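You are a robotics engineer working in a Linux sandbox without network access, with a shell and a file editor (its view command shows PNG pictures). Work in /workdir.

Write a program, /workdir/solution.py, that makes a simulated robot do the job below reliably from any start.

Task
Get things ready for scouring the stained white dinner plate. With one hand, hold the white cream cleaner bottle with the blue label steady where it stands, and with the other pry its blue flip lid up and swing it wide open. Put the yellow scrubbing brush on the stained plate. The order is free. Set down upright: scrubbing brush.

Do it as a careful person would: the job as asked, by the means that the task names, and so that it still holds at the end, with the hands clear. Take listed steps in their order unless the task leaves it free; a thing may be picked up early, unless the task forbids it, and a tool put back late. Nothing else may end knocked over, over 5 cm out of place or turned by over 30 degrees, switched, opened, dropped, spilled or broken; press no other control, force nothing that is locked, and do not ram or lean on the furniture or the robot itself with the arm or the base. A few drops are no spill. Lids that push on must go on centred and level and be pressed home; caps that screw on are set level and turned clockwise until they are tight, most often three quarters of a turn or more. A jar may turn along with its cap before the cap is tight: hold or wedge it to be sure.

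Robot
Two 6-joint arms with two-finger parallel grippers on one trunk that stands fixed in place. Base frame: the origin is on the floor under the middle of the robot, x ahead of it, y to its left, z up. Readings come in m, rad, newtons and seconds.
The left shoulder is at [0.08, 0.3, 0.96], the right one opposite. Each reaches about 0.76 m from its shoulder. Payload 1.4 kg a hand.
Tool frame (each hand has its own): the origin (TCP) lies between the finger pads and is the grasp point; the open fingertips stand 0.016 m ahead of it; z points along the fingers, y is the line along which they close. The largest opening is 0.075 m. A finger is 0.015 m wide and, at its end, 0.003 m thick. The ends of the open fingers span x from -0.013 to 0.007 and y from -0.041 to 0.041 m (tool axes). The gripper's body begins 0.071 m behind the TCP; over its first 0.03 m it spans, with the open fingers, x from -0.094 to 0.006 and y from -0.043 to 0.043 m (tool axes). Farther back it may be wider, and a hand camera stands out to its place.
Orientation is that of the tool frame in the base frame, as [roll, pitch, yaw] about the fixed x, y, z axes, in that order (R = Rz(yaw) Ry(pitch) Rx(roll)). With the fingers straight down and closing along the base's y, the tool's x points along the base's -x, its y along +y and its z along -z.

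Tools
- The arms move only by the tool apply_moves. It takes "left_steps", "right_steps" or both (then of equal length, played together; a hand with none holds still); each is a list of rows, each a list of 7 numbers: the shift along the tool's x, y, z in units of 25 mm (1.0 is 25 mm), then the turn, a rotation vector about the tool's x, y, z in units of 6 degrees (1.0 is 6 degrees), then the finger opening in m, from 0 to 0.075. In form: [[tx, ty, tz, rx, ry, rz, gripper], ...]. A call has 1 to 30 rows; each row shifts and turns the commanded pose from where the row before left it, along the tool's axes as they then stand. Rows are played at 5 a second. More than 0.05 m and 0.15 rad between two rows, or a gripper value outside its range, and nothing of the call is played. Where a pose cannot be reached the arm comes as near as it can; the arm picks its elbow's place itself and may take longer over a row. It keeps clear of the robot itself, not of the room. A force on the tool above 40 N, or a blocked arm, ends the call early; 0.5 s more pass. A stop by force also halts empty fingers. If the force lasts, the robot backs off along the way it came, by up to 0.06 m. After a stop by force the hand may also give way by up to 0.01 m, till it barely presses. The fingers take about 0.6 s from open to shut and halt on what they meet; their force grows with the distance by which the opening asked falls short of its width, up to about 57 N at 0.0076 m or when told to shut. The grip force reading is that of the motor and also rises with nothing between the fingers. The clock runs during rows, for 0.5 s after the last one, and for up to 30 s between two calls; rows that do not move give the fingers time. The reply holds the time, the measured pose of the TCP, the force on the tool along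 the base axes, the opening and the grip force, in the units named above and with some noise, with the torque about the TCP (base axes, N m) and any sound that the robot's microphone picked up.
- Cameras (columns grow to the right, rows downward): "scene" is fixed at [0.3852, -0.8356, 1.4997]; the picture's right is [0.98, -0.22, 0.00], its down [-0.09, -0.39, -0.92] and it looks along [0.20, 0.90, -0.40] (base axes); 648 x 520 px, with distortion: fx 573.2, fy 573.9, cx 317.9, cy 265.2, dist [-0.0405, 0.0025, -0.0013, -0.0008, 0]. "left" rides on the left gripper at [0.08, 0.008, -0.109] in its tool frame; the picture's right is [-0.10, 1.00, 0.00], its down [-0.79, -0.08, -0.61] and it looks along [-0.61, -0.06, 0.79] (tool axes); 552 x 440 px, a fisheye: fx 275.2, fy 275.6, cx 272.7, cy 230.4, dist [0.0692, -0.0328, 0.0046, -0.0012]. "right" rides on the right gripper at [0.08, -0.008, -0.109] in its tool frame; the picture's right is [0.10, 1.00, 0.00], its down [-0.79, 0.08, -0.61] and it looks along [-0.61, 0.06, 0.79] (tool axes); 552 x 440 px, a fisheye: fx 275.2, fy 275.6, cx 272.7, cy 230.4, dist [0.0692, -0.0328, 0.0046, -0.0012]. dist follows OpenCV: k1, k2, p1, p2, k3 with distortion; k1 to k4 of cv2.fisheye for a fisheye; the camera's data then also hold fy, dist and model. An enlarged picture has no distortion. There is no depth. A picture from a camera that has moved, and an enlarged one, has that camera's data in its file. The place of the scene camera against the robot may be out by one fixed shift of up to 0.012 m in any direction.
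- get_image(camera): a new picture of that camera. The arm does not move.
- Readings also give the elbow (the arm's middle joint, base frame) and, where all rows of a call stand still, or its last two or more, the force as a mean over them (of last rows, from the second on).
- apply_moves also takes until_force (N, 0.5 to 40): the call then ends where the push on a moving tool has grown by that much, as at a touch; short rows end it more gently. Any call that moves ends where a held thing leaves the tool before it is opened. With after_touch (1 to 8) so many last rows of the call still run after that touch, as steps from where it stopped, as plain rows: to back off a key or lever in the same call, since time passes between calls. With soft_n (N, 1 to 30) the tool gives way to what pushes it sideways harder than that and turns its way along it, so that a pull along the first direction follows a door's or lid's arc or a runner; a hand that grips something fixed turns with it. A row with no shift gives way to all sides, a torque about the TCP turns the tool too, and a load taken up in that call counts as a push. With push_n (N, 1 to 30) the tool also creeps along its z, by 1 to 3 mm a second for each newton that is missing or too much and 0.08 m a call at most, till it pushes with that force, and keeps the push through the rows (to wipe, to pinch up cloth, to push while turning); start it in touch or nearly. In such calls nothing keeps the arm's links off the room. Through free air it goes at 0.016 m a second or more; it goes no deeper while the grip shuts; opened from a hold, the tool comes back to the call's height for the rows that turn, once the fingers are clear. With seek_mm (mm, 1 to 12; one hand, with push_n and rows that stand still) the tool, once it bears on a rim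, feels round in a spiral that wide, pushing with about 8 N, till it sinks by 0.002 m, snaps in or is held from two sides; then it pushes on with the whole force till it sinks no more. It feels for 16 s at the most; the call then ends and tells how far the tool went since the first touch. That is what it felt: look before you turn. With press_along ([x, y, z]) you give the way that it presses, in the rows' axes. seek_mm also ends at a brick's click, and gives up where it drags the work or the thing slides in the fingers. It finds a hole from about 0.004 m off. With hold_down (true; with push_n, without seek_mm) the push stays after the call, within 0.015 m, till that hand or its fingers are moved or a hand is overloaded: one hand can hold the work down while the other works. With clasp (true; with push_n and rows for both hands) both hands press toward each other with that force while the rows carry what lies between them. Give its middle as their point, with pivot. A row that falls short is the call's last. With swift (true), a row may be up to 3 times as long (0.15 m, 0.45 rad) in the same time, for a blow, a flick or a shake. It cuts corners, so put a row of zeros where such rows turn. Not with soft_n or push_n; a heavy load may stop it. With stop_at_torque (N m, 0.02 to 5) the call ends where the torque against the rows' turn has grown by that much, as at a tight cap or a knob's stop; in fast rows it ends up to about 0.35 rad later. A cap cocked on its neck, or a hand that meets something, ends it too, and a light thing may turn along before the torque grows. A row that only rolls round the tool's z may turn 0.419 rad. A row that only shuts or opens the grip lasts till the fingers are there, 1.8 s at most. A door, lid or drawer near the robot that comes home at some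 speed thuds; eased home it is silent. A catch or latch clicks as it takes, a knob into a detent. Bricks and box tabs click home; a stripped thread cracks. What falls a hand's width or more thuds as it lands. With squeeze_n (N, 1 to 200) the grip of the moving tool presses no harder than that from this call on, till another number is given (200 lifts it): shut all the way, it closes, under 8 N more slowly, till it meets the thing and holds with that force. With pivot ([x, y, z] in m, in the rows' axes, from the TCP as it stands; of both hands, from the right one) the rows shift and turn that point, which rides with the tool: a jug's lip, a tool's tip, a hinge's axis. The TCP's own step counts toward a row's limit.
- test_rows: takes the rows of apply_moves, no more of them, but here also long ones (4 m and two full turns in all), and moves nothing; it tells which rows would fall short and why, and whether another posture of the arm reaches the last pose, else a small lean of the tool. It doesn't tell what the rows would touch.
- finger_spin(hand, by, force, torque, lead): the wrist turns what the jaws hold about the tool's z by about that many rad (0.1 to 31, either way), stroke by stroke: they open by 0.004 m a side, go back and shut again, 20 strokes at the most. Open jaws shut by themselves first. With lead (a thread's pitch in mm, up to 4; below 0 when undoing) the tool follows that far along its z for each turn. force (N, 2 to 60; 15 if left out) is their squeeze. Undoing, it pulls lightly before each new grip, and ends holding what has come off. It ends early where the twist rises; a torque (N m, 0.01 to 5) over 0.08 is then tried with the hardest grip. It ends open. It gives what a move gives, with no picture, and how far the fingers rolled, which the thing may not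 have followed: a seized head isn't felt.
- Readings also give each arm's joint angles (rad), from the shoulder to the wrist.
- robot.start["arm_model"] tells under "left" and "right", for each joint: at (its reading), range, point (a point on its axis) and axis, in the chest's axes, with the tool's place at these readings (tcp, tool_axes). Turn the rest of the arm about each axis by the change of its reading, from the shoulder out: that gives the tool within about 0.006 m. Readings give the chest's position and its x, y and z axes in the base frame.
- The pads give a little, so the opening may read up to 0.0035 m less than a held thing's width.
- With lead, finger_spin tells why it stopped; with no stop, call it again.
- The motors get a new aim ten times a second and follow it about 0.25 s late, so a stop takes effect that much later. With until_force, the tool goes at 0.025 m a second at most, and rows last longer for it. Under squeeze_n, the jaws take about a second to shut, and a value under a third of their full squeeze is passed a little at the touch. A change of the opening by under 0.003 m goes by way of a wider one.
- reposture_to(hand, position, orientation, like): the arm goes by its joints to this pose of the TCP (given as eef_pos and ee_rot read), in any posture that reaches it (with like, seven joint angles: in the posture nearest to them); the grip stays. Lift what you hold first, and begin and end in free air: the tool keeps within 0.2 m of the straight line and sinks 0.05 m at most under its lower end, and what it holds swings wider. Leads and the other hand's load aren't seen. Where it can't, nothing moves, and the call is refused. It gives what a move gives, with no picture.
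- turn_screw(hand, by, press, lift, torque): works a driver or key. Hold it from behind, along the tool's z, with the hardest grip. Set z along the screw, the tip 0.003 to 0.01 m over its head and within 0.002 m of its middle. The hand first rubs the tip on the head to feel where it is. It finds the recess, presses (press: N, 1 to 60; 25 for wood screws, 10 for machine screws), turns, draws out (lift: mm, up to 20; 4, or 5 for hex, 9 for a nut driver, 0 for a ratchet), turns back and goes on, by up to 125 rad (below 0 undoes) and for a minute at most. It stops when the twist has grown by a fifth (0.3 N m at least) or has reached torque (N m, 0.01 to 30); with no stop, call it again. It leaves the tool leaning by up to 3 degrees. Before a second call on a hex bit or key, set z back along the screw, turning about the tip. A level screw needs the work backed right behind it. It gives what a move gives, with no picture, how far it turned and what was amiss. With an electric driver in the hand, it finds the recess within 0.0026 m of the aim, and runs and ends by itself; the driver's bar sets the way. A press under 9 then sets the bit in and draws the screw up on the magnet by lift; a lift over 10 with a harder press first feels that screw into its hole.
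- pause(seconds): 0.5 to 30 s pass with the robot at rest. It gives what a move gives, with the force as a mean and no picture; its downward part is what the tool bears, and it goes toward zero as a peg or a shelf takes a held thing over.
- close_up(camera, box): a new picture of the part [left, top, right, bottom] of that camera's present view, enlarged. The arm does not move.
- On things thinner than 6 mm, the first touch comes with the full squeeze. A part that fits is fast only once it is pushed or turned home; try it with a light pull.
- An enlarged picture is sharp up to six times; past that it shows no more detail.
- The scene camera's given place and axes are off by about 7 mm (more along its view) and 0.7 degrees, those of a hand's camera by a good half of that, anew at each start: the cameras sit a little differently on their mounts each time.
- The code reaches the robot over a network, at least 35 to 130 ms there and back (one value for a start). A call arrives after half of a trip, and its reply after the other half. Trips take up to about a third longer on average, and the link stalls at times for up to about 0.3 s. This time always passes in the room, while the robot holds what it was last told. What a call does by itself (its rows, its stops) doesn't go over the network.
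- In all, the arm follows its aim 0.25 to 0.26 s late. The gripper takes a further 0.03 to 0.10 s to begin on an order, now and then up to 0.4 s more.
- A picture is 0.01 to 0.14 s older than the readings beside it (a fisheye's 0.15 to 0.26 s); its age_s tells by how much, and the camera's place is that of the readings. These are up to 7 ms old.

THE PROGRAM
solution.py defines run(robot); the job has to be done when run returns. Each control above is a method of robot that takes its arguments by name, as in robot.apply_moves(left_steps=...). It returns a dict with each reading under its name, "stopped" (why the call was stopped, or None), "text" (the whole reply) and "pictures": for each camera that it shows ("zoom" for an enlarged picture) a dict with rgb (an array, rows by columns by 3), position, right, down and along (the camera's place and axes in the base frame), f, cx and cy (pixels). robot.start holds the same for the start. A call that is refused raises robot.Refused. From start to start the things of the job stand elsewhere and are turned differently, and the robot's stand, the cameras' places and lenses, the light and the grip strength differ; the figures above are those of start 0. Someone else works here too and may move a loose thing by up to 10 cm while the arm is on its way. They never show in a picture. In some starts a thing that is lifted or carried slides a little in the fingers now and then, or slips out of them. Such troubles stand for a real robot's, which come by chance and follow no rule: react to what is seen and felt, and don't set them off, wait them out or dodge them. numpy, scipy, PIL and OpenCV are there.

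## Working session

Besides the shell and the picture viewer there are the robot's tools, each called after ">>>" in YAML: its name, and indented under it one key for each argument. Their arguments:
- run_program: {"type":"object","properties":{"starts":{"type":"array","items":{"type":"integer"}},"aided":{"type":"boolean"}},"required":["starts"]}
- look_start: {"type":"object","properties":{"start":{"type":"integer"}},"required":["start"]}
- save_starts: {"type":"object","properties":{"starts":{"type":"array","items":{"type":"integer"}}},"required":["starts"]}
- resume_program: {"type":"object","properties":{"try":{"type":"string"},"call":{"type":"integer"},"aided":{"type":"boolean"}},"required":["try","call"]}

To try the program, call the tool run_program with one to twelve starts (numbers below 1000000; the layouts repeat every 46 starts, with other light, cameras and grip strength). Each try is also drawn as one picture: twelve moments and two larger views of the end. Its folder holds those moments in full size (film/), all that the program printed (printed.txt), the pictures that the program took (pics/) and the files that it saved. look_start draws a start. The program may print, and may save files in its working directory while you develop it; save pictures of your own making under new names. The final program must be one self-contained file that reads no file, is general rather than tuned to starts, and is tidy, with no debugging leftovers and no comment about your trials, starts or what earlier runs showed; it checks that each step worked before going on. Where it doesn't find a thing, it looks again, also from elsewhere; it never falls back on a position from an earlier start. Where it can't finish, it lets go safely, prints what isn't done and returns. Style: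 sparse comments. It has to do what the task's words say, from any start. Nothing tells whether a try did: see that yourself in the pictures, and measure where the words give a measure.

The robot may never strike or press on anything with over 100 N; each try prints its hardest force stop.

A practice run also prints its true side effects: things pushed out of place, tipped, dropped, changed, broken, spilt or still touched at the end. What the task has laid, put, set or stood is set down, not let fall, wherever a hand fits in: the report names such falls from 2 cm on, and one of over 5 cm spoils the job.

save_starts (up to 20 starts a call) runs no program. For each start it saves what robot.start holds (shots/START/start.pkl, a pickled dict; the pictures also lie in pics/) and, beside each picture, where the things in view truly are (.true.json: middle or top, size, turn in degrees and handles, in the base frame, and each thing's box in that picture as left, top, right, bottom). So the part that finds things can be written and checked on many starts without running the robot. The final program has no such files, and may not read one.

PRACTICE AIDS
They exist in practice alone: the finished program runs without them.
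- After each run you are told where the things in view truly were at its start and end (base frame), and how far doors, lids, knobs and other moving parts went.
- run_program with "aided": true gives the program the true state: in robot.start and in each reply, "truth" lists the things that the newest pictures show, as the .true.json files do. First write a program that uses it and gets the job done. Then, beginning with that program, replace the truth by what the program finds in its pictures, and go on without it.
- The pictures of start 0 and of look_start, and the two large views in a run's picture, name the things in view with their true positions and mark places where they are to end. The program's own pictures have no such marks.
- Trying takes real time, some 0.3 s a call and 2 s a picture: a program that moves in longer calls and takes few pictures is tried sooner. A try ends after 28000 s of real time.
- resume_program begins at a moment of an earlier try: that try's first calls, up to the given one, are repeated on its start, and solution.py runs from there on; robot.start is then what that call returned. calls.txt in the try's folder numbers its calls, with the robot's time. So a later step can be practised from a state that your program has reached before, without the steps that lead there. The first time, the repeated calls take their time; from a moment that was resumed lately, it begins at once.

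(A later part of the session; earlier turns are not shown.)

>>> run_program:
  starts: [861,907,1045,901,1039,1085,1050,1096,1037,1052,1047,1020]
  aided: true

```text
start 861: the program ran to its end; ended at 361 s after 235 calls; force stops 0; side effects: none; picture: runs/066_start861/film.png
truly, at the start (base frame, m): cream cleaner middle [0.526, 0.284, 1.003], turned -25.0 degrees; cream cleaner flip lid middle [0.526, 0.284, 1.11], turned to -0.0 degrees (shut 0.0, open 150.0); scrubbing brush middle [0.506, -0.146, 0.942], turned 130.0 degrees; dinner plate middle [0.752, -0.087, 0.912], turned 87.0 degrees; dishwasher power button middle [0.395, 0.28, 0.771], slid to -0.0 (shut 0.0, open 0.002); dishwasher program dial middle [0.386, 0.22, 0.777], turned to 0.0 degrees (shut 0.0, open 240.0); dishwasher start button middle [0.395, -0.06, 0.771], slid to -0.0 (shut 0.0, open 0.002); middle cupboard drawer middle [0.606, -0.386, 0.771], slid to 0.0 (shut 0.0, open 0.473); teaspoon middle [0.65, -0.55, 0.907], turned -90.0 degrees
truly, at the end (base frame, m): cream cleaner middle [0.525, 0.284, 1.003], turned -28.0 degrees; cream cleaner flip lid middle [0.544, 0.319, 1.114], turned to 150.0 degrees (shut 0.0, open 150.0); scrubbing brush middle [0.754, -0.079, 0.948], turned 179.0 degrees; dinner plate middle [0.754, -0.086, 0.912], turned 86.0 degrees; dishwasher program dial middle [0.386, 0.22, 0.777], turned to 0.0 degrees (shut 0.0, open 240.0)
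truly, parts that move: cream cleaner flip lid turns from 0 (shut) to 150 (open) degrees: -0 at the start, -0 to 150 on the way, 150 at the end; dishwasher power button slides from 0 (shut) to 2 (open) mm: -0 at the start, -0 to -0 on the way, -0 at the end; dishwasher program dial turns from 0 (shut) to 240 (open) degrees: 0 at the start, 0 to 0 on the way, 0 at the end; dishwasher start button slides from 0 (shut) to 2 (open) mm: -0 at the start, -0 to -0 on the way, -0 at the end; middle cupboard drawer slides from 0 (shut) to 473 (open) mm: 0 at the start, 0 to 0 on the way, 0 at the end; pull nozzle slides from 0 (shut) to 4 (open) mm: -0 at the start, -0 to -0 on the way, -0 at the end

start 907: the program ran to its end; ended at 356 s after 238 calls; force stops 0; side effects: none; picture: runs/066_start907/film.png
truly, at the start (base frame, m): cream cleaner middle [0.526, 0.284, 1.003], turned -25.0 degrees; cream cleaner flip lid middle [0.526, 0.284, 1.11], turned to -0.0 degrees (shut 0.0, open 150.0); scrubbing brush middle [0.506, -0.146, 0.942], turned 130.0 degrees; dinner plate middle [0.752, -0.087, 0.912], turned 87.0 degrees; dishwasher power button middle [0.395, 0.28, 0.771], slid to -0.0 (shut 0.0, open 0.002); dishwasher program dial middle [0.386, 0.22, 0.777], turned to 0.0 degrees (shut 0.0, open 240.0); dishwasher start button middle [0.395, -0.06, 0.771], slid to -0.0 (shut 0.0, open 0.002); middle cupboard drawer middle [0.606, -0.386, 0.771], slid to 0.0 (shut 0.0, open 0.473); teaspoon middle [0.65, -0.55, 0.907], turned -90.0 degrees
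truly, at the end (base frame, m): cream cleaner middle [0.525, 0.285, 1.003], turned -22.0 degrees; cream cleaner flip lid middle [0.54, 0.321, 1.114], turned to 148.9 degrees (shut 0.0, open 150.0); scrubbing brush middle [0.753, -0.088, 0.948], turned -163.0 degrees; dinner plate middle [0.752, -0.087, 0.912], turned 87.0 degrees; dishwasher program dial middle [0.386, 0.22, 0.777], turned to 0.0 degrees (shut 0.0, open 240.0)
truly, parts that move: cream cleaner flip lid turns from 0 (shut) to 150 (open) degrees: -0 at the start, -0 to 148.9 on the way, 148.9 at the end; dishwasher power button slides from 0 (shut) to 2 (open) mm: -0 at the start, -0 to -0 on the way, -0 at the end; dishwasher program dial turns from 0 (shut) to 240 (open) degrees: 0 at the start, 0 to 0 on the way, 0 at the end; dishwasher start button slides from 0 (shut) to 2 (open) mm: -0 at the start, -0 to -0 on the way, -0 at the end; middle cupboard drawer slides from 0 (shut) to 473 (open) mm: 0 at the start, 0 to 0 on the way, 0 at the end; pull nozzle slides from 0 (shut) to 4 (open) mm: -0 at the start, -0 to -0 on the way, -0 at the end
the right hand was stopped: stopped in row 1 (right hand): the held thing left the tool; the commanded pose is now the measured one

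start 1045: the program ran to its end; ended at 525 s after 362 calls; force stops 0; side effects: none; picture: runs/066_start1045/film.png
truly, at the start (base frame, m): cream cleaner middle [0.526, 0.284, 1.003], turned -25.0 degrees; cream cleaner flip lid middle [0.526, 0.284, 1.11], turned to -0.0 degrees (shut 0.0, open 150.0); scrubbing brush middle [0.506, -0.146, 0.942], turned 130.0 degrees; dinner plate middle [0.752, -0.087, 0.912], turned 87.0 degrees; dishwasher power button middle [0.395, 0.28, 0.771], slid to -0.0 (shut 0.0, open 0.002); dishwasher program dial middle [0.386, 0.22, 0.777], turned to 0.0 degrees (shut 0.0, open 240.0); dishwasher start button middle [0.395, -0.06, 0.771], slid to -0.0 (shut 0.0, open 0.002); middle cupboard drawer middle [0.606, -0.386, 0.771], slid to 0.0 (shut 0.0, open 0.473); teaspoon middle [0.65, -0.55, 0.907], turned -90.0 degrees
truly, at the end (base frame, m): cream cleaner middle [0.526, 0.285, 1.003], turned -27.0 degrees; cream cleaner flip lid middle [0.543, 0.32, 1.116], turned to 141.4 degrees (shut 0.0, open 150.0); scrubbing brush middle [0.751, -0.087, 0.948], turned -163.0 degrees; dinner plate middle [0.752, -0.087, 0.912], turned 87.0 degrees; dishwasher program dial middle [0.386, 0.22, 0.777], turned to 0.0 degrees (shut 0.0, open 240.0)
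truly, parts that move: cream cleaner flip lid turns from 0 (shut) to 150 (open) degrees: -0 at the start, -0 to 141.4 on the way, 141.4 at the end; dishwasher power button slides from 0 (shut) to 2 (open) mm: -0 at the start, -0 to -0 on the way, -0 at the end; dishwasher program dial turns from 0 (shut) to 240 (open) degrees: 0 at the start, 0 to 0 on the way, 0 at the end; dishwasher start button slides from 0 (shut) to 2 (open) mm: -0 at the start, -0 to -0 on the way, -0 at the end; middle cupboard drawer slides from 0 (shut) to 473 (open) mm: 0 at the start, 0 to 0 on the way, 0 at the end; pull nozzle slides from 0 (shut) to 4 (open) mm: -0 at the start, -0 to -0 on the way, -0 at the end
the right hand was stopped: stopped in row 2 (right hand): the held thing left the tool; the commanded pose is now the measured one
the brush has been moved
the brush has been moved
the right hand was stopped: stopped in row 1 (right hand): the held thing left the tool; the commanded pose is now the measured one

start 901: the program ran to its end; ended at 729 s after 470 calls; force stops 0; side effects: scrubbing brush tipped; scrubbing brush was let fall 4 cm into its place; picture: runs/066_start901/film.png
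truly, at the start (base frame, m): cream cleaner middle [0.632, 0.268, 1.003], turned -62.0 degrees; cream cleaner flip lid middle [0.632, 0.268, 1.11], turned to -0.0 degrees (shut 0.0, open 150.0); scrubbing brush middle [0.573, -0.041, 0.942], turned -93.0 degrees; dinner plate middle [0.803, -0.082, 0.912], turned 86.0 degrees; dishwasher power button middle [0.445, 0.23, 0.771], slid to -0.0 (shut 0.0, open 0.002); dishwasher program dial middle [0.436, 0.17, 0.777], turned to 0.0 degrees (shut 0.0, open 240.0); dishwasher start button middle [0.445, -0.11, 0.771], slid to -0.0 (shut 0.0, open 0.002); middle cupboard drawer middle [0.656, -0.436, 0.771], slid to 0.0 (shut 0.0, open 0.473)
truly, at the end (base frame, m): cream cleaner middle [0.625, 0.258, 1.003], turned -62.0 degrees; cream cleaner flip lid middle [0.659, 0.276, 1.116], turned to 143.7 degrees (shut 0.0, open 150.0); scrubbing brush middle [0.781, -0.132, 0.94], turned -126.0 degrees; dinner plate middle [0.803, -0.082, 0.912], turned 86.0 degrees; dishwasher power button middle [0.445, 0.23, 0.771], slid to -0.0 (shut 0.0, open 0.002); dishwasher program dial middle [0.436, 0.17, 0.777], turned to 0.0 degrees (shut 0.0, open 240.0)
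truly, parts that move: cream cleaner flip lid turns from 0 (shut) to 150 (open) degrees: -0 at the start, -0 to 143.7 on the way, 143.7 at the end; dishwasher power button slides from 0 (shut) to 2 (open) mm: -0 at the start, -0 to -0 on the way, -0 at the end; dishwasher program dial turns from 0 (shut) to 240 (open) degrees: 0 at the start, 0 to 0 on the way, 0 at the end; dishwasher start button slides from 0 (shut) to 2 (open) mm: -0 at the start, -0 to -0 on the way, -0 at the end; middle cupboard drawer slides from 0 (shut) to 473 (open) mm: 0 at the start, 0 to 0 on the way, 0 at the end; pull nozzle slides from 0 (shut) to 4 (open) mm: -0 at the start, -0 to -0 on the way, -0 at the end
the brush has been moved
the right hand was stopped: stopped in row 1 (right hand): the held thing left the tool; the commanded pose is now the measured one
the right hand was stopped: stopped in row 2 (right hand): the held thing left the tool; the commanded pose is now the measured one
the brush or the plate is out of reach
the brush or the plate is out of reach
the brush or the plate is out of reach
the brush or the plate is out of reach
the brush or the plate is out of reach
the brush or the plate is out of reach
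the bottle is too far for the right hand
Not done: the brush does not stand on the plate.

start 1039: the program ran to its end; ended at 830 s after 556 calls; force stops 0; side effects: none; picture: runs/066_start1039/film.png
truly, at the start (base frame, m): cream cleaner middle [0.632, 0.268, 1.003], turned -62.0 degrees; cream cleaner flip lid middle [0.632, 0.268, 1.11], turned to -0.0 degrees (shut 0.0, open 150.0); scrubbing brush middle [0.573, -0.041, 0.942], turned -93.0 degrees; dinner plate middle [0.803, -0.082, 0.912], turned 86.0 degrees; dishwasher power button middle [0.445, 0.23, 0.771], slid to -0.0 (shut 0.0, open 0.002); dishwasher program dial middle [0.436, 0.17, 0.777], turned to 0.0 degrees (shut 0.0, open 240.0); dishwasher start button middle [0.445, -0.11, 0.771], slid to -0.0 (shut 0.0, open 0.002); middle cupboard drawer middle [0.656, -0.436, 0.771], slid to 0.0 (shut 0.0, open 0.473)
truly, at the end (base frame, m): cream cleaner middle [0.629, 0.262, 1.003], turned -62.0 degrees; cream cleaner flip lid middle [0.663, 0.28, 1.117], turned to 140.8 degrees (shut 0.0, open 150.0); scrubbing brush middle [0.789, -0.086, 0.948], turned -164.0 degrees; dinner plate middle [0.794, -0.085, 0.912], turned 86.0 degrees; dishwasher power button middle [0.445, 0.23, 0.771], slid to -0.0 (shut 0.0, open 0.002); dishwasher program dial middle [0.436, 0.17, 0.777], turned to 0.0 degrees (shut 0.0, open 240.0)
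truly, parts that move: cream cleaner flip lid turns from 0 (shut) to 150 (open) degrees: -0 at the start, -0 to 140.8 on the way, 140.8 at the end; dishwasher power button slides from 0 (shut) to 2 (open) mm: -0 at the start, -0 to -0 on the way, -0 at the end; dishwasher program dial turns from 0 (shut) to 240 (open) degrees: 0 at the start, 0 to 0 on the way, 0 at the end; dishwasher start button slides from 0 (shut) to 2 (open) mm: -0 at the start, -0 to -0 on the way, -0 at the end; middle cupboard drawer slides from 0 (shut) to 473 (open) mm: 0 at the start, 0 to 0 on the way, 0 at the end; pull nozzle slides from 0 (shut) to 4 (open) mm: -0 at the start, -0 to -0 on the way, -0 at the end
the bottle is too far for the right hand
the bottle is too far for the right hand

start 1085: the program ran to its end; ended at 799 s after 554 calls; force stops 0; side effects: cream cleaner tipped; cream cleaner was pushed out of place; picture: runs/066_start1085/film.png
truly, at the start (base frame, m): cream cleaner middle [0.632, 0.268, 1.003], turned -62.0 degrees; cream cleaner flip lid middle [0.632, 0.268, 1.11], turned to -0.0 degrees (shut 0.0, open 150.0); scrubbing brush middle [0.573, -0.041, 0.942], turned -93.0 degrees; dinner plate middle [0.803, -0.082, 0.912], turned 86.0 degrees; dishwasher power button middle [0.445, 0.23, 0.771], slid to -0.0 (shut 0.0, open 0.002); dishwasher program dial middle [0.436, 0.17, 0.777], turned to 0.0 degrees (shut 0.0, open 240.0); dishwasher start button middle [0.445, -0.11, 0.771], slid to -0.0 (shut 0.0, open 0.002); middle cupboard drawer middle [0.656, -0.436, 0.771], slid to 0.0 (shut 0.0, open 0.473)
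truly, at the end (base frame, m): cream cleaner middle [0.665, 0.26, 0.923], turned -62.0 degrees; cream cleaner flip lid middle [0.76, 0.311, 0.923], turned to 0.0 degrees (shut 0.0, open 150.0); scrubbing brush middle [0.798, -0.089, 0.948], turned -164.0 degrees; dinner plate middle [0.802, -0.082, 0.912], turned 86.0 degrees; dishwasher power button middle [0.445, 0.23, 0.771], slid to -0.0 (shut 0.0, open 0.002); dishwasher program dial middle [0.436, 0.17, 0.777], turned to 0.0 degrees (shut 0.0, open 240.0)
truly, parts that move: cream cleaner flip lid turns from 0 (shut) to 150 (open) degrees: -0 at the start, -0 to 145.8 on the way, 0 at the end; dishwasher power button slides from 0 (shut) to 2 (open) mm: -0 at the start, -0 to -0 on the way, -0 at the end; dishwasher program dial turns from 0 (shut) to 240 (open) degrees: 0 at the start, 0 to 0 on the way, 0 at the end; dishwasher start button slides from 0 (shut) to 2 (open) mm: -0 at the start, -0 to -0 on the way, -0 at the end; middle cupboard drawer slides from 0 (shut) to 473 (open) mm: 0 at the start, 0 to 0 on the way, 0 at the end; pull nozzle slides from 0 (shut) to 4 (open) mm: -0 at the start, -0 to -0 on the way, -0 at the end
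the brush has been moved
the bottle is too far for the right hand
the bottle is too far for the right hand
the bottle is not to be seen
the bottle is not to be seen
Not done: the things could not all be found, so the job is unfinished or unchecked.

start 1050: the program ran to its end; ended at 483 s after 307 calls; force stops 0; side effects: none; picture: runs/066_start1050/film.png
truly, at the start (base frame, m): cream cleaner middle [0.627, 0.216, 1.003], turned 0.0 degrees; cream cleaner flip lid middle [0.627, 0.216, 1.11], turned to -0.0 degrees (shut 0.0, open 150.0); scrubbing brush middle [0.476, 0.078, 0.942], turned -124.0 degrees; dinner plate middle [0.752, 0.024, 0.912], turned 169.0 degrees; dishwasher power button middle [0.445, 0.28, 0.771], slid to -0.0 (shut 0.0, open 0.002); dishwasher program dial middle [0.436, 0.22, 0.777], turned to 0.0 degrees (shut 0.0, open 240.0); dishwasher start button middle [0.445, -0.06, 0.771], slid to -0.0 (shut 0.0, open 0.002); middle cupboard drawer middle [0.656, -0.386, 0.771], slid to 0.0 (shut 0.0, open 0.473)
truly, at the end (base frame, m): cream cleaner middle [0.626, 0.216, 1.003], turned 1.0 degrees; cream cleaner flip lid middle [0.626, 0.254, 1.117], turned to 139.2 degrees (shut 0.0, open 150.0); scrubbing brush middle [0.746, 0.02, 0.948], turned -22.0 degrees; dinner plate middle [0.751, 0.024, 0.912], turned 169.0 degrees; dishwasher program dial middle [0.436, 0.22, 0.777], turned to 0.0 degrees (shut 0.0, open 240.0)
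truly, parts that move: cream cleaner flip lid turns from 0 (shut) to 150 (open) degrees: -0 at the start, -0 to 139.2 on the way, 139.2 at the end; dishwasher power button slides from 0 (shut) to 2 (open) mm: -0 at the start, -0 to -0 on the way, -0 at the end; dishwasher program dial turns from 0 (shut) to 240 (open) degrees: 0 at the start, 0 to 0 on the way, 0 at the end; dishwasher start button slides from 0 (shut) to 2 (open) mm: -0 at the start, -0 to -0 on the way, -0 at the end; middle cupboard drawer slides from 0 (shut) to 473 (open) mm: 0 at the start, 0 to 0 on the way, 0 at the end; pull nozzle slides from 0 (shut) to 4 (open) mm: -0 at the start, -0 to -0 on the way, -0 at the end

start 1096: the program ran to its end; ended at 414 s after 258 calls; force stops 0; side effects: none; picture: runs/066_start1096/film.png
truly, at the start (base frame, m): cream cleaner middle [0.627, 0.216, 1.003], turned 0.0 degrees; cream cleaner flip lid middle [0.627, 0.216, 1.11], turned to -0.0 degrees (shut 0.0, open 150.0); scrubbing brush middle [0.476, 0.078, 0.942], turned -124.0 degrees; dinner plate middle [0.752, 0.024, 0.912], turned 169.0 degrees; dishwasher power button middle [0.445, 0.28, 0.771], slid to -0.0 (shut 0.0, open 0.002); dishwasher program dial middle [0.436, 0.22, 0.777], turned to 0.0 degrees (shut 0.0, open 240.0); dishwasher start button middle [0.445, -0.06, 0.771], slid to -0.0 (shut 0.0, open 0.002); middle cupboard drawer middle [0.656, -0.386, 0.771], slid to 0.0 (shut 0.0, open 0.473)
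truly, at the end (base frame, m): cream cleaner middle [0.626, 0.215, 1.003], turned 1.0 degrees; cream cleaner flip lid middle [0.626, 0.254, 1.114], turned to 147.9 degrees (shut 0.0, open 150.0); scrubbing brush middle [0.752, 0.028, 0.948], turned -23.0 degrees; dinner plate middle [0.752, 0.024, 0.912], turned 169.0 degrees; dishwasher program dial middle [0.436, 0.22, 0.777], turned to 0.0 degrees (shut 0.0, open 240.0)
truly, parts that move: cream cleaner flip lid turns from 0 (shut) to 150 (open) degrees: -0 at the start, -0 to 147.9 on the way, 147.9 at the end; dishwasher power button slides from 0 (shut) to 2 (open) mm: -0 at the start, -0 to -0 on the way, -0 at the end; dishwasher program dial turns from 0 (shut) to 240 (open) degrees: 0 at the start, 0 to 0 on the way, 0 at the end; dishwasher start button slides from 0 (shut) to 2 (open) mm: -0 at the start, -0 to -0 on the way, -0 at the end; middle cupboard drawer slides from 0 (shut) to 473 (open) mm: 0 at the start, 0 to 0 on the way, 0 at the end; pull nozzle slides from 0 (shut) to 4 (open) mm: -0 at the start, -0 to -0 on the way, -0 at the end

start 1037: the program ran to its end; ended at 371 s after 249 calls; force stops 0; side effects: none; picture: runs/066_start1037/film.png
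truly, at the start (base frame, m): cream cleaner middle [0.621, 0.212, 1.003], turned 84.0 degrees; cream cleaner flip lid middle [0.621, 0.212, 1.11], turned to -0.0 degrees (shut 0.0, open 150.0); scrubbing brush middle [0.623, -0.103, 0.942], turned 89.0 degrees; dinner plate middle [0.82, -0.159, 0.912], turned -90.0 degrees; dishwasher start button middle [0.445, -0.26, 0.771], slid to -0.0 (shut 0.0, open 0.002); dishwasher power button middle [0.445, 0.08, 0.771], slid to -0.0 (shut 0.0, open 0.002); dishwasher program dial middle [0.436, 0.02, 0.777], turned to 0.0 degrees (shut 0.0, open 240.0)
truly, at the end (base frame, m): cream cleaner middle [0.62, 0.213, 1.003], turned 72.0 degrees; cream cleaner flip lid middle [0.582, 0.225, 1.114], turned to 150.0 degrees (shut 0.0, open 150.0); scrubbing brush middle [0.82, -0.158, 0.948], turned 23.0 degrees; dinner plate middle [0.82, -0.159, 0.912], turned -90.0 degrees; dishwasher start button middle [0.445, -0.26, 0.771], slid to -0.0 (shut 0.0, open 0.002)
truly, parts that move: cream cleaner flip lid turns from 0 (shut) to 150 (open) degrees: -0 at the start, -0 to 150 on the way, 150 at the end; dishwasher start button slides from 0 (shut) to 2 (open) mm: -0 at the start, -0 to -0 on the way, -0 at the end; dishwasher power button slides from 0 (shut) to 2 (open) mm: -0 at the start, -0 to -0 on the way, -0 at the end; dishwasher program dial turns from 0 (shut) to 240 (open) degrees: 0 at the start, 0 to 0 on the way, 0 at the end

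start 1052: the program ran to its end; ended at 294 s after 193 calls; force stops 0; side effects: none; picture: runs/066_start1052/film.png
truly, at the start (base frame, m): cream cleaner middle [0.533, 0.294, 1.003], turned -53.0 degrees; cream cleaner flip lid middle [0.533, 0.294, 1.11], turned to -0.0 degrees (shut 0.0, open 150.0); scrubbing brush middle [0.532, 0.098, 0.942], turned -137.0 degrees; dinner plate middle [0.718, -0.17, 0.912], turned -179.0 degrees; dishwasher power button middle [0.395, 0.18, 0.771], slid to -0.0 (shut 0.0, open 0.002); dishwasher start button middle [0.395, -0.16, 0.771], slid to -0.0 (shut 0.0, open 0.002); dishwasher program dial middle [0.386, 0.12, 0.777], turned to 0.0 degrees (shut 0.0, open 240.0); middle cupboard drawer middle [0.606, -0.486, 0.771], slid to 0.0 (shut 0.0, open 0.473)
truly, at the end (base frame, m): cream cleaner middle [0.537, 0.291, 1.003], turned -55.0 degrees; cream cleaner flip lid middle [0.568, 0.314, 1.115], turned to 145.9 degrees (shut 0.0, open 150.0); scrubbing brush middle [0.719, -0.172, 0.948], turned -169.0 degrees; dinner plate middle [0.718, -0.17, 0.912], turned -179.0 degrees; dishwasher start button middle [0.395, -0.16, 0.771], slid to -0.0 (shut 0.0, open 0.002); dishwasher program dial middle [0.386, 0.12, 0.777], turned to 0.0 degrees (shut 0.0, open 240.0)
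truly, parts that move: cream cleaner flip lid turns from 0 (shut) to 150 (open) degrees: -0 at the start, -0 to 145.9 on the way, 145.9 at the end; dishwasher power button slides from 0 (shut) to 2 (open) mm: -0 at the start, -0 to -0 on the way, -0 at the end; dishwasher start button slides from 0 (shut) to 2 (open) mm: -0 at the start, -0 to -0 on the way, -0 at the end; dishwasher program dial turns from 0 (shut) to 240 (open) degrees: 0 at the start, 0 to 0 on the way, 0 at the end; middle cupboard drawer slides from 0 (shut) to 473 (open) mm: 0 at the start, 0 to 0 on the way, 0 at the end; pull nozzle slides from 0 (shut) to 4 (open) mm: -0 at the start, -0 to -0 on the way, -0 at the end

start 1047: the program ran to its end; ended at 702 s after 473 calls; force stops 0; side effects: none; picture: runs/066_start1047/film.png
truly, at the start (base frame, m): cream cleaner middle [0.616, -0.005, 1.003], turned -10.0 degrees; cream cleaner flip lid middle [0.616, -0.005, 1.11], turned to -0.0 degrees (shut 0.0, open 150.0); scrubbing brush middle [0.49, -0.231, 0.942], turned -72.0 degrees; dinner plate middle [0.77, -0.293, 0.912], turned -90.0 degrees; dishwasher power button middle [0.395, 0.18, 0.771], slid to -0.0 (shut 0.0, open 0.002); dishwasher start button middle [0.395, -0.16, 0.771], slid to -0.0 (shut 0.0, open 0.002); dishwasher program dial middle [0.386, 0.12, 0.777], turned to 0.0 degrees (shut 0.0, open 240.0); middle cupboard drawer middle [0.606, -0.486, 0.771], slid to 0.0 (shut 0.0, open 0.473)
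truly, at the end (base frame, m): cream cleaner middle [0.614, 0.004, 1.003], turned -2.0 degrees; cream cleaner flip lid middle [0.616, 0.043, 1.114], turned to 150.0 degrees (shut 0.0, open 150.0); scrubbing brush middle [0.768, -0.287, 0.948], turned 7.0 degrees; dinner plate middle [0.77, -0.293, 0.912], turned -90.0 degrees; dishwasher start button middle [0.395, -0.16, 0.771], slid to -0.0 (shut 0.0, open 0.002); dishwasher power button middle [0.395, 0.18, 0.771], slid to -0.0 (shut 0.0, open 0.002); dishwasher program dial middle [0.386, 0.12, 0.777], turned to 0.0 degrees (shut 0.0, open 240.0)
truly, parts that move: cream cleaner flip lid turns from 0 (shut) to 150 (open) degrees: -0 at the start, -0 to 150 on the way, 150 at the end; dishwasher power button slides from 0 (shut) to 2 (open) mm: -0 at the start, -0 to -0 on the way, -0 at the end; dishwasher start button slides from 0 (shut) to 2 (open) mm: -0 at the start, -0 to -0 on the way, -0 at the end; dishwasher program dial turns from 0 (shut) to 240 (open) degrees: 0 at the start, 0 to 0 on the way, 0 at the end; middle cupboard drawer slides from 0 (shut) to 473 (open) mm: 0 at the start, 0 to 0 on the way, 0 at the end

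start 1020: the program ran to its end; ended at 359 s after 235 calls; force stops 0; side effects: none; picture: runs/066_start1020/film.png
truly, at the start (base frame, m): cream cleaner middle [0.564, 0.148, 1.003], turned -55.0 degrees; cream cleaner flip lid middle [0.564, 0.148, 1.11], turned to -0.0 degrees (shut 0.0, open 150.0); scrubbing brush middle [0.387, -0.137, 0.942], turned -96.0 degrees; dinner plate middle [0.669, -0.16, 0.912], turned 86.0 degrees; dishwasher power button middle [0.345, 0.28, 0.771], slid to -0.0 (shut 0.0, open 0.002); dishwasher program dial middle [0.336, 0.22, 0.777], turned to 0.0 degrees (shut 0.0, open 240.0); teaspoon middle [0.6, -0.55, 0.907], turned -90.0 degrees; middle cupboard drawer middle [0.556, -0.386, 0.771], slid to 0.0 (shut 0.0, open 0.473); dishwasher start button middle [0.345, -0.06, 0.771], slid to -0.0 (shut 0.0, open 0.002)
truly, at the end (base frame, m): cream cleaner middle [0.566, 0.15, 1.003], turned -55.0 degrees; cream cleaner flip lid middle [0.598, 0.172, 1.116], turned to 141.5 degrees (shut 0.0, open 150.0); scrubbing brush middle [0.673, -0.165, 0.948], turned -168.0 degrees; dinner plate middle [0.671, -0.16, 0.912], turned 86.0 degrees; dishwasher program dial middle [0.336, 0.22, 0.777], turned to 0.0 degrees (shut 0.0, open 240.0)
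truly, parts that move: cream cleaner flip lid turns from 0 (shut) to 150 (open) degrees: -0 at the start, -0 to 141.5 on the way, 141.5 at the end; dishwasher power button slides from 0 (shut) to 2 (open) mm: -0 at the start, -0 to -0 on the way, -0 at the end; dishwasher program dial turns from 0 (shut) to 240 (open) degrees: 0 at the start, 0 to 0 on the way, 0 at the end; middle cupboard drawer slides from 0 (shut) to 473 (open) mm: 0 at the start, 0 to 0 on the way, 0 at the end; dishwasher start button slides from 0 (shut) to 2 (open) mm: -0 at the start, -0 to -0 on the way, -0 at the end
```

```bash
cd /workdir && grep -vE "Plate|Brush" runs/066_start1085/dbg.txt | awk '/plan hold/{f=1} f' | grep -vE "Cap q" | cut -c1-165 | awk '/is not to be seen/{exit} {print}' | tail -150 | head -135
```

```text
plan hold 30.0
plan hold 30.0
plan hold 30.0
plan hold 30.0
plan hold 14.9 -1 h108 t-26 r0 z-34
fit28 c129 Bottle q0.81 [622 271 1101|0.6 -0.0 299.9|-0] true [632 268 1106|0.0 0.0 -62.0|-0] S 0.11
fit29 c131 Bottle q0.81 [622 271 1101|0.6 0.0 300.0|-0] true [632 268 1106|0.0 0.0 -62.0|-0] S 0.11
fit30 c132 Bottle q0.78 [629 261 1109|1.9 -0.2 299.4|0] true [632 268 1106|0.0 0.0 -62.0|-0] H 0.05
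  settle left 2 [ 1.2 -1.1  0.6] [ 0.2 -0.  -0.2] stretch [ 2. -0.  5.]
fit31 c137 Bottle q0.76 [628 264 1111|1.7 -0.4 299.4|0] true [632 268 1106|0.0 0.0 -62.0|-0] H 0.015
  settle left 1 [-0.6  1.8  0.2] [-0.2 -0.1  0.7] stretch [ 0. -1.  5.]
fit32 c140 Bottle q0.75 [627 264 1111|1.5 -0.5 299.3|0] true [632 268 1106|0.0 0.0 -62.0|-0] H 0.015
  settle left 2 [-0.8  0.  -0.2] [-0.1  0.   0.4] stretch [ 0. -1.  0.]
fit33 c145 Bottle q0.62 [628 265 1111|1.1 -0.5 299.6|0] true [632 268 1106|0.0 0.0 -62.0|-0] H 0.01
  settle left 2 [-1.2  0.9 -0.5] [ 0.1 -0.3  0.5] stretch [ 0. -1.  1.]
  c150 jaws left (0, 40) 0.0454 [0.6 0.7 0.3] [-0.3 -0.1  0.1]
  hold left spare 56.9 seen-known [ 5. -7.  6.] open 0.0454 [-0.6  1.6 -0.2] [-0.2 -0.4  0.6]
  slide [ 0.5  2.9 -2.4] [-1.4  0.7  0.6]
fit35 c162 Bottle q0.81 [597 248 1101|0.4 0.1 301.1|-0] true [606 245 1106|0.0 0.0 -60.0|-0] S 0.04
plan hold 21.4 -1 h108 t-26 r0 z-34
fit37 c167 Bottle q0.46 [595 243 1104|0.1 0.4 300.3|-0] true [606 245 1106|0.0 0.0 -60.0|-0] S 0.11
fit38 c169 Bottle q0.78 [596 246 1102|0.8 -0.0 300.7|0] true [606 245 1106|0.0 0.0 -60.0|-0] S 0.11
fit39 c170 Bottle q0.80 [622 246 1100|-2.1 2.2 300.0|0] true [606 245 1106|0.0 0.0 -60.0|-0] H 0.05
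  settle right 2 [ 0.9 -1.  -0.8] [ 0.1  0.2 -0. ] stretch [ 1.  0. -0.]
fit40 c175 Bottle q0.73 [623 245 1102|-1.8 1.9 299.7|-0] true [606 245 1106|0.0 0.0 -60.0|-0] H 0.015
  settle right 3 [ 0.4 -0.6 -0.6] [ 0.  -0.1 -0. ] stretch [ 1. -1.  1.]
fit41 c182 Bottle q0.58 [622 246 1104|-1.6 1.7 299.8|-0] true [606 245 1106|0.0 0.0 -60.0|-0] H 0.015
  settle right 3 [  3.6   1.2 -13.9] [-0.2  0.7 -0.2] stretch [ 2. -1.  4.]
fit42 c189 Bottle q0.53 [622 247 1106|-1.3 1.5 299.8|-0] true [606 245 1106|0.0 0.0 -60.0|-0] H 0.01
* the bottle is too far for the right hand
fit44 c196 Bottle q0.81 [597 248 1101|0.4 0.1 300.7|0] true [606 245 1106|0.0 0.0 -61.0|-0] S 0.04
plan hold 12.8 -1 h120 t-26 r0 z-34
fit46 c201 Bottle q0.79 [597 248 1101|0.5 0.2 300.9|0] true [606 245 1106|0.0 0.0 -61.0|-0] S 0.11
fit47 c203 Bottle q0.79 [597 248 1101|0.5 0.2 301.0|0] true [606 245 1106|0.0 0.0 -61.0|-0] S 0.11
fit48 c204 Bottle q0.79 [603 238 1109|1.7 -0.3 300.0|0] true [606 245 1106|0.0 0.0 -61.0|-0] H 0.05
  settle left 1 [ 0.5 -0.  -0.1] [-0.2  0.1 -0.2] stretch [ 0. -1.  2.]
fit49 c207 Bottle q0.78 [602 240 1110|1.4 -0.5 300.3|0] true [606 245 1106|0.0 0.0 -61.0|-0] H 0.015
  settle left 2 [ 1.5 -0.6  0.2] [ 0.2 -0.   0.1] stretch [2. 0. 2.]
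fit50 c212 Bottle q0.75 [602 241 1111|1.4 -0.4 300.3|0] true [606 245 1106|0.0 0.0 -61.0|-0] H 0.015
  settle left 1 [-1.3 -0.1 -0.5] [ 0.1 -0.2  0.2] stretch [2. 0. 0.]
fit51 c215 Bottle q0.61 [603 242 1111|1.1 -0.4 300.8|0] true [606 245 1106|0.0 0.0 -61.0|-0] H 0.01
  settle left 1 [ 0.4  0.7 -0.7] [-0.   0.3 -0.2] stretch [ 2. -1.  1.]
  c218 jaws left (0, 40) 0.0454 [-2.7  1.3  0.5] [-0.1 -0.5  0.7]
  hold left spare 90.9 seen-known [ 5. -6.  6.] open 0.0454 [-2.3  2.1 -0.2] [-0.1 -0.2  0.5]
  slide [ 0.   5.7 -1.3] [-1.3  0.6  0.8]
fit53 c230 Bottle q0.80 [588 239 1102|0.5 0.1 301.5|0] true [598 237 1106|0.0 0.0 -60.0|-0] S 0.04
plan hold 14.0 -1 h120 t-26 r0 z-34
fit55 c235 Bottle q0.43 [588 238 1102|0.7 -0.3 299.3|0] true [598 237 1106|0.0 0.0 -60.0|-0] S 0.11
fit56 c237 Bottle q0.64 [586 235 1103|1.1 0.0 301.7|0] true [598 237 1106|0.0 0.0 -60.0|-0] S 0.11
fit57 c238 Bottle q0.79 [615 239 1100|-2.0 2.4 300.7|0] true [598 237 1106|0.0 0.0 -60.0|-0] H 0.05
  settle right 3 [ 3.5 -0.3 -0.4] [0.1 0.2 0.1] stretch [ 1. -1.  3.]
fit58 c245 Bottle q0.71 [614 240 1103|-1.4 1.4 300.6|0] true [598 237 1106|0.0 0.0 -60.0|-0] H 0.015
  settle right 2 [-0.6  0.6 -0.3] [-0. -0. -0.] stretch [ 3. -0. -2.]
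fit59 c250 Bottle q0.55 [614 239 1105|-1.5 1.4 300.7|0] true [598 237 1106|0.0 0.0 -60.0|-0] H 0.015
  settle right 1 [-3.1  3.8 -9.1] [ 0.  -0.4 -0.1] stretch [ 3. -1. -3.]
fit60 c253 Bottle q0.45 [614 239 1107|-1.3 1.4 300.6|0] true [598 237 1106|0.0 0.0 -60.0|-0] H 0.01
* the bottle is too far for the right hand
fit62 c260 Bottle q0.78 [589 239 1102|0.4 0.2 300.7|0] true [598 237 1106|0.0 0.0 -60.0|-0] S 0.04
plan hold 11.7 -1 h132 t-26 r0 z-34
fit64 c265 Bottle q0.77 [588 238 1102|0.6 0.1 300.6|0] true [598 237 1106|0.0 0.0 -60.0|-0] S 0.11
fit65 c267 Bottle q0.77 [588 238 1102|0.7 0.1 300.7|0] true [598 237 1106|0.0 0.0 -60.0|-0] S 0.11
fit66 c268 Bottle q0.78 [594 231 1109|1.6 -0.3 300.2|0] true [598 237 1106|0.0 0.0 -60.0|-0] H 0.05
  settle left 1 [ 0.  -0.2  0.1] [ 0.1 -0.2  0.3] stretch [ 2. -1.  0.]
fit67 c271 Bottle q0.79 [594 233 1110|1.4 -0.4 300.6|0] true [598 237 1106|0.0 0.0 -60.0|-0] H 0.015
  settle left 3 [ 2.3 -0.3  0.8] [ 0.2 -0.1 -0.3] stretch [ 1. -1.  5.]
fit68 c278 Bottle q0.75 [593 233 1111|1.4 -0.4 300.5|0] true [598 237 1106|0.0 0.0 -60.0|-0] H 0.015
  settle left 2 [-1.4  0.2 -0.2] [-0.1 -0.   0.2] stretch [-0. -1. -3.]
fit69 c283 Bottle q0.61 [594 234 1110|1.0 -0.4 300.9|0] true [598 237 1106|0.0 0.0 -60.0|-0] H 0.01
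  settle left 2 [0.7 0.  0.5] [ 0.3 -0.1  0. ] stretch [ 0. -0.  2.]
  c288 jaws left (0, 40) 0.0454 [ 0.1  0.6 -0.1] [-0.4  0.1  0.2]
  hold left spare 101.6 seen-known [ 5. -6.  5.] open 0.0454 [0.9 0.7 0.5] [-0.1  0.   0.2]
  slide [ 0.2  3.8 -2. ] [-1.5  0.4  1. ]
fit71 c300 Bottle q0.75 [579 231 1101|0.3 0.2 302.1|0] true [587 228 1106|0.0 0.0 -59.0|-0] S 0.04
plan hold 12.7 -1 h120 t-26 r0 z-34
fit73 c305 Bottle q0.48 [578 230 1102|0.5 -0.3 300.3|-0] true [587 228 1106|0.0 0.0 -59.0|-0] S 0.11
fit74 c307 Bottle q0.66 [573 217 1106|-0.0 0.1 280.4|-0] true [587 228 1106|0.0 0.0 -59.0|-0] S 0.11
fit75 c308 Bottle q0.79 [605 231 1101|-1.6 1.9 301.6|0] true [587 228 1106|0.0 0.0 -59.0|-0] H 0.05
  settle right 2 [-0.3  1.2  0.3] [-0.5 -0.1  0.1] stretch [ 2. -1. -1.]
fit76 c313 Bottle q0.76 [604 230 1103|-1.4 1.5 301.0|0] true [587 228 1106|0.0 0.0 -59.0|-0] H 0.015
  settle right 1 [ 1.2 -0.9 -0.7] [ 0.1  0.4 -0.1] stretch [ 1. -1.  0.]
fit77 c316 Bottle q0.54 [604 230 1104|-1.6 1.5 300.8|0] true [587 228 1106|0.0 0.0 -59.0|-0] H 0.015
  settle right 1 [ 0.6 -0.7 -0.5] [ 0.1 -0.2 -0.1] stretch [ 1. -0.  1.]
fit78 c319 Bottle q0.41 [616 227 1109|0.8 2.0 299.1|0] true [587 228 1106|0.0 0.0 -59.0|-0] H 0.01
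  settle right 2 [ 0.2  0.2 -4.2] [-0.1  0.  -0. ] stretch [ 2. -0. -6.]
  c324 jaws right (0, 40) 0.0472 [-1.7  5.2  1. ] [-0.8 -0.5 -0.2]
  hold right spare 3.0 seen-known [37. -5.  4.] open 0.0472 [-1.6  5.4 -3.1] [-0.9 -0.5 -0.2]
fit79 c329 Bottle q0.74 [593 224 1113|-1.2 0.7 300.8|0] true [589 227 1106|1.0 0.0 -59.0|-0] H 0.05
  settle left 1 [-0.8  0.8 -0.3] [-0.1 -0.   0.1] stretch [ 0. -2.  1.]
fit80 c332 Bottle q0.80 [592 225 1114|-0.3 -0.2 302.8|0] true [589 227 1106|1.0 0.0 -59.0|-0] H 0.015
  settle left 2 [-0.8  0.1  0.8] [-0.  -0.1 -0.1] stretch [ 0. -3. -1.]
fit81 c337 Bottle q0.81 [593 227 1112|-0.6 2.5 307.1|0] true [589 227 1106|1.0 0.0 -59.0|-0] H 0.015
  settle left 2 [-0.4  0.2  1.3] [ 0.  -0.3 -0.1] stretch [-0. -2.  3.]
  settle left 1 [-1.  -0.  -0.4] [-0.1 -0.1  0.2] stretch [-0. -2.  2.]
  settle left 3 [-2.4  0.4  0.1] [-0.1 -0.5  0.2] stretch [-1. -2.  4.]
  settle left 2 [ 0.4 -0.4 -0.3] [ 0.1 -0.1 -0.2] stretch [ 0. -2.  6.]
  c358 jaws left (0, 200) 0.0392 [-0.2  1.7  0.2] [-0.4  0.   0.2]
  settle left 1 [-0.3 -0.6  1.2] [ 0.2 -0.   0.2] stretch [-1. -1.  6.]
  settle left 2 [ 0.7 -1.3  0.7] [0.3 0.1 0.2] stretch [ 1. -1.  2.]
  settle left 2 [ 1.3  0.6 -0. ] [-0.2  0.2 -0. ] stretch [ 0. -1.  7.]
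  settle left 2 [-0.4 -0.9  0.6] [ 0.3 -0.1 -0.1] stretch [ 0. -0.  2.]
  c380 jaws left (0, 200) 0.0389 [-0.2  1.9  0.2] [-0.6 -0.  -0. ]
  settle left 2 [-0.7 -0.9  0.5] [ 0.1 -0.1 -0.2] stretch [-1. -0.  6.]
  c389 jaws left (0, 10) 0.0403 [0.2 0.9 0. ] [-0.1  0.   0. ]
  settle left 1 [-1.3  0.1 -0.5] [ 0.1 -0.1  0.1] stretch [-1. -1.  5.]
  c396 jaws left (0, 10) 0.04 [-0.1  0.3 -0. ] [-0.1 -0.  -0. ]
  settle left 1 [1.7 0.4 0.6] [-0.1  0.3  0.1] stretch [-1. -1.  7.]
  settle left 2 [ 1.2 -0.1 -0.6] [-0.3  0.  -0. ] stretch [-0. -0.  6.]
  c408 jaws left (0, 10) 0.0389 [-0.7  1.4 -0.1] [-0.1 -0.1  0.1]
  settle left 1 [-0.2  0.   1.3] [ 0.   0.1 -0. ] stretch [-1. -0.  6.]
  c415 jaws left (0, 10) 0.0349 [0.2 0.3 0.3] [-0.2 -0.1 -0.1]
  settle left 1 [-1.6 -0.4  0.2] [ 0.3 -0.3  0.3] stretch [-2.  0.  4.]
  settle left 1 [1.4 0.1 0.3] [-0.2  0.2 -0.1] stretch [-2.  0.  6.]
  c425 jaws left (0, 10) 0.0356 [-0.2  1.6 -0.1] [-0.2 -0.1  0. ]
  settle left 1 [-1.   0.1 -0.5] [-0.  -0.  -0.2] stretch [-2. -0.  5.]
  c432 jaws left (0, 10) 0.0371 [-0.1  1.3  0.2] [-0.4 -0.1  0.2]
  settle left 1 [0.6 0.6 0.1] [-0.1  0.   0. ] stretch [-2. -1.  6.]
  c439 jaws left (0, 10) 0.0389 [ 0.8  1.  -0.3] [-0.1  0.2 -0.1]
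fit112 c453 Bottle q0.23 [569 130 1094|-0.4 0.2 289.1|145] true [665 260 1026|90.0 0.0 -62.0|0] S 0.04
fit113 c454 Bottle q0.22 [478 -72 1109|0.3 -0.4 244.1|145] true [665 260 1026|90.0 0.0 -62.0|0] S 0.04
fit114 c455 Bottle q0.23 [579 105 1115|-0.4 0.1 330.5|145] true [665 260 1026|90.0 0.0 -62.0|0] S 0.04
fit115 c457 Bottle q0.14 [605 262 1098|1.0 0.4 211.1|145] true [665 260 1026|90.0 0.0 -62.0|0] H 0.04
fit116 c458 Bottle q0.60 [683 -756 1077|-1.9 -2.7 195.3|145] true [665 260 1026|90.0 0.0 -62.0|0] H 0.04
fit117 c459 Bottle q0.23 [434 -225 1065|2.2 1.2 25.2|145] true [665 260 1026|90.0 0.0 -62.0|0] H 0.04
fit118 c460 Bottle q0.36 [448 -243 1156|4.7 -0.8 266.6|145] true [665 260 1026|90.0 0.0 -62.0|0] H 0.04
fit119 c462 Bottle q0.15 [662 292 1084|0.4 -2.3 302.0|145] true [665 260 1026|90.0 0.0 -62.0|0] H 0.04
fit120 c463 Bottle q0.14 [332 -134 1094|2.7 -2.2 93.2|145] true [665 260 1026|90.0 0.0 -62.0|0] H 0.04
fit121 c466 Bottle q0.22 [571 135 1092|-0.2 0.3 289.8|145] true [665 260 1026|90.0 0.0 -62.0|0] S 0.04
fit122 c467 Bottle q0.22 [474 -78 1112|0.2 -0.4 243.5|145] true [665 260 1026|90.0 0.0 -62.0|0] S 0.04
fit123 c468 Bottle q0.23 [584 121 1109|-0.4 -0.3 307.8|145] true [665 260 1026|90.0 0.0 -62.0|0] S 0.04
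fit124 c471 Bottle q0.22 [677 249 1105|0.5 -0.8 217.7|145] true [665 260 1026|90.0 0.0 -62.0|0] H 0.04
fit125 c472 Bottle q0.17 [404 273 1079|0.9 0.8 20.9|145] true [665 260 1026|90.0 0.0 -62.0|0] H 0.04
fit126 c473 Bottle q0.17 [544 279 1114|0.8 -1.0 236.1|145] true [665 260 1026|90.0 0.0 -62.0|0] H 0.04
fit127 c474 Bottle q0.14 [685 257 1093|-1.6 0.5 239.4|145] true [665 260 1026|90.0 0.0 -62.0|0] H 0.04
c475 apply_moves None ['left hand out of reach, approached as far as the arm can: row 6 (row 6: joint 4 at its end (1 is at the shoulder); short by 0.001 m and 0.087
fit128 c477 Bottle q0.20 [683 257 1087|-0.4 1.8 284.7|145] true [665 260 1026|90.0 0.0 -62.0|0] H 0.04
```

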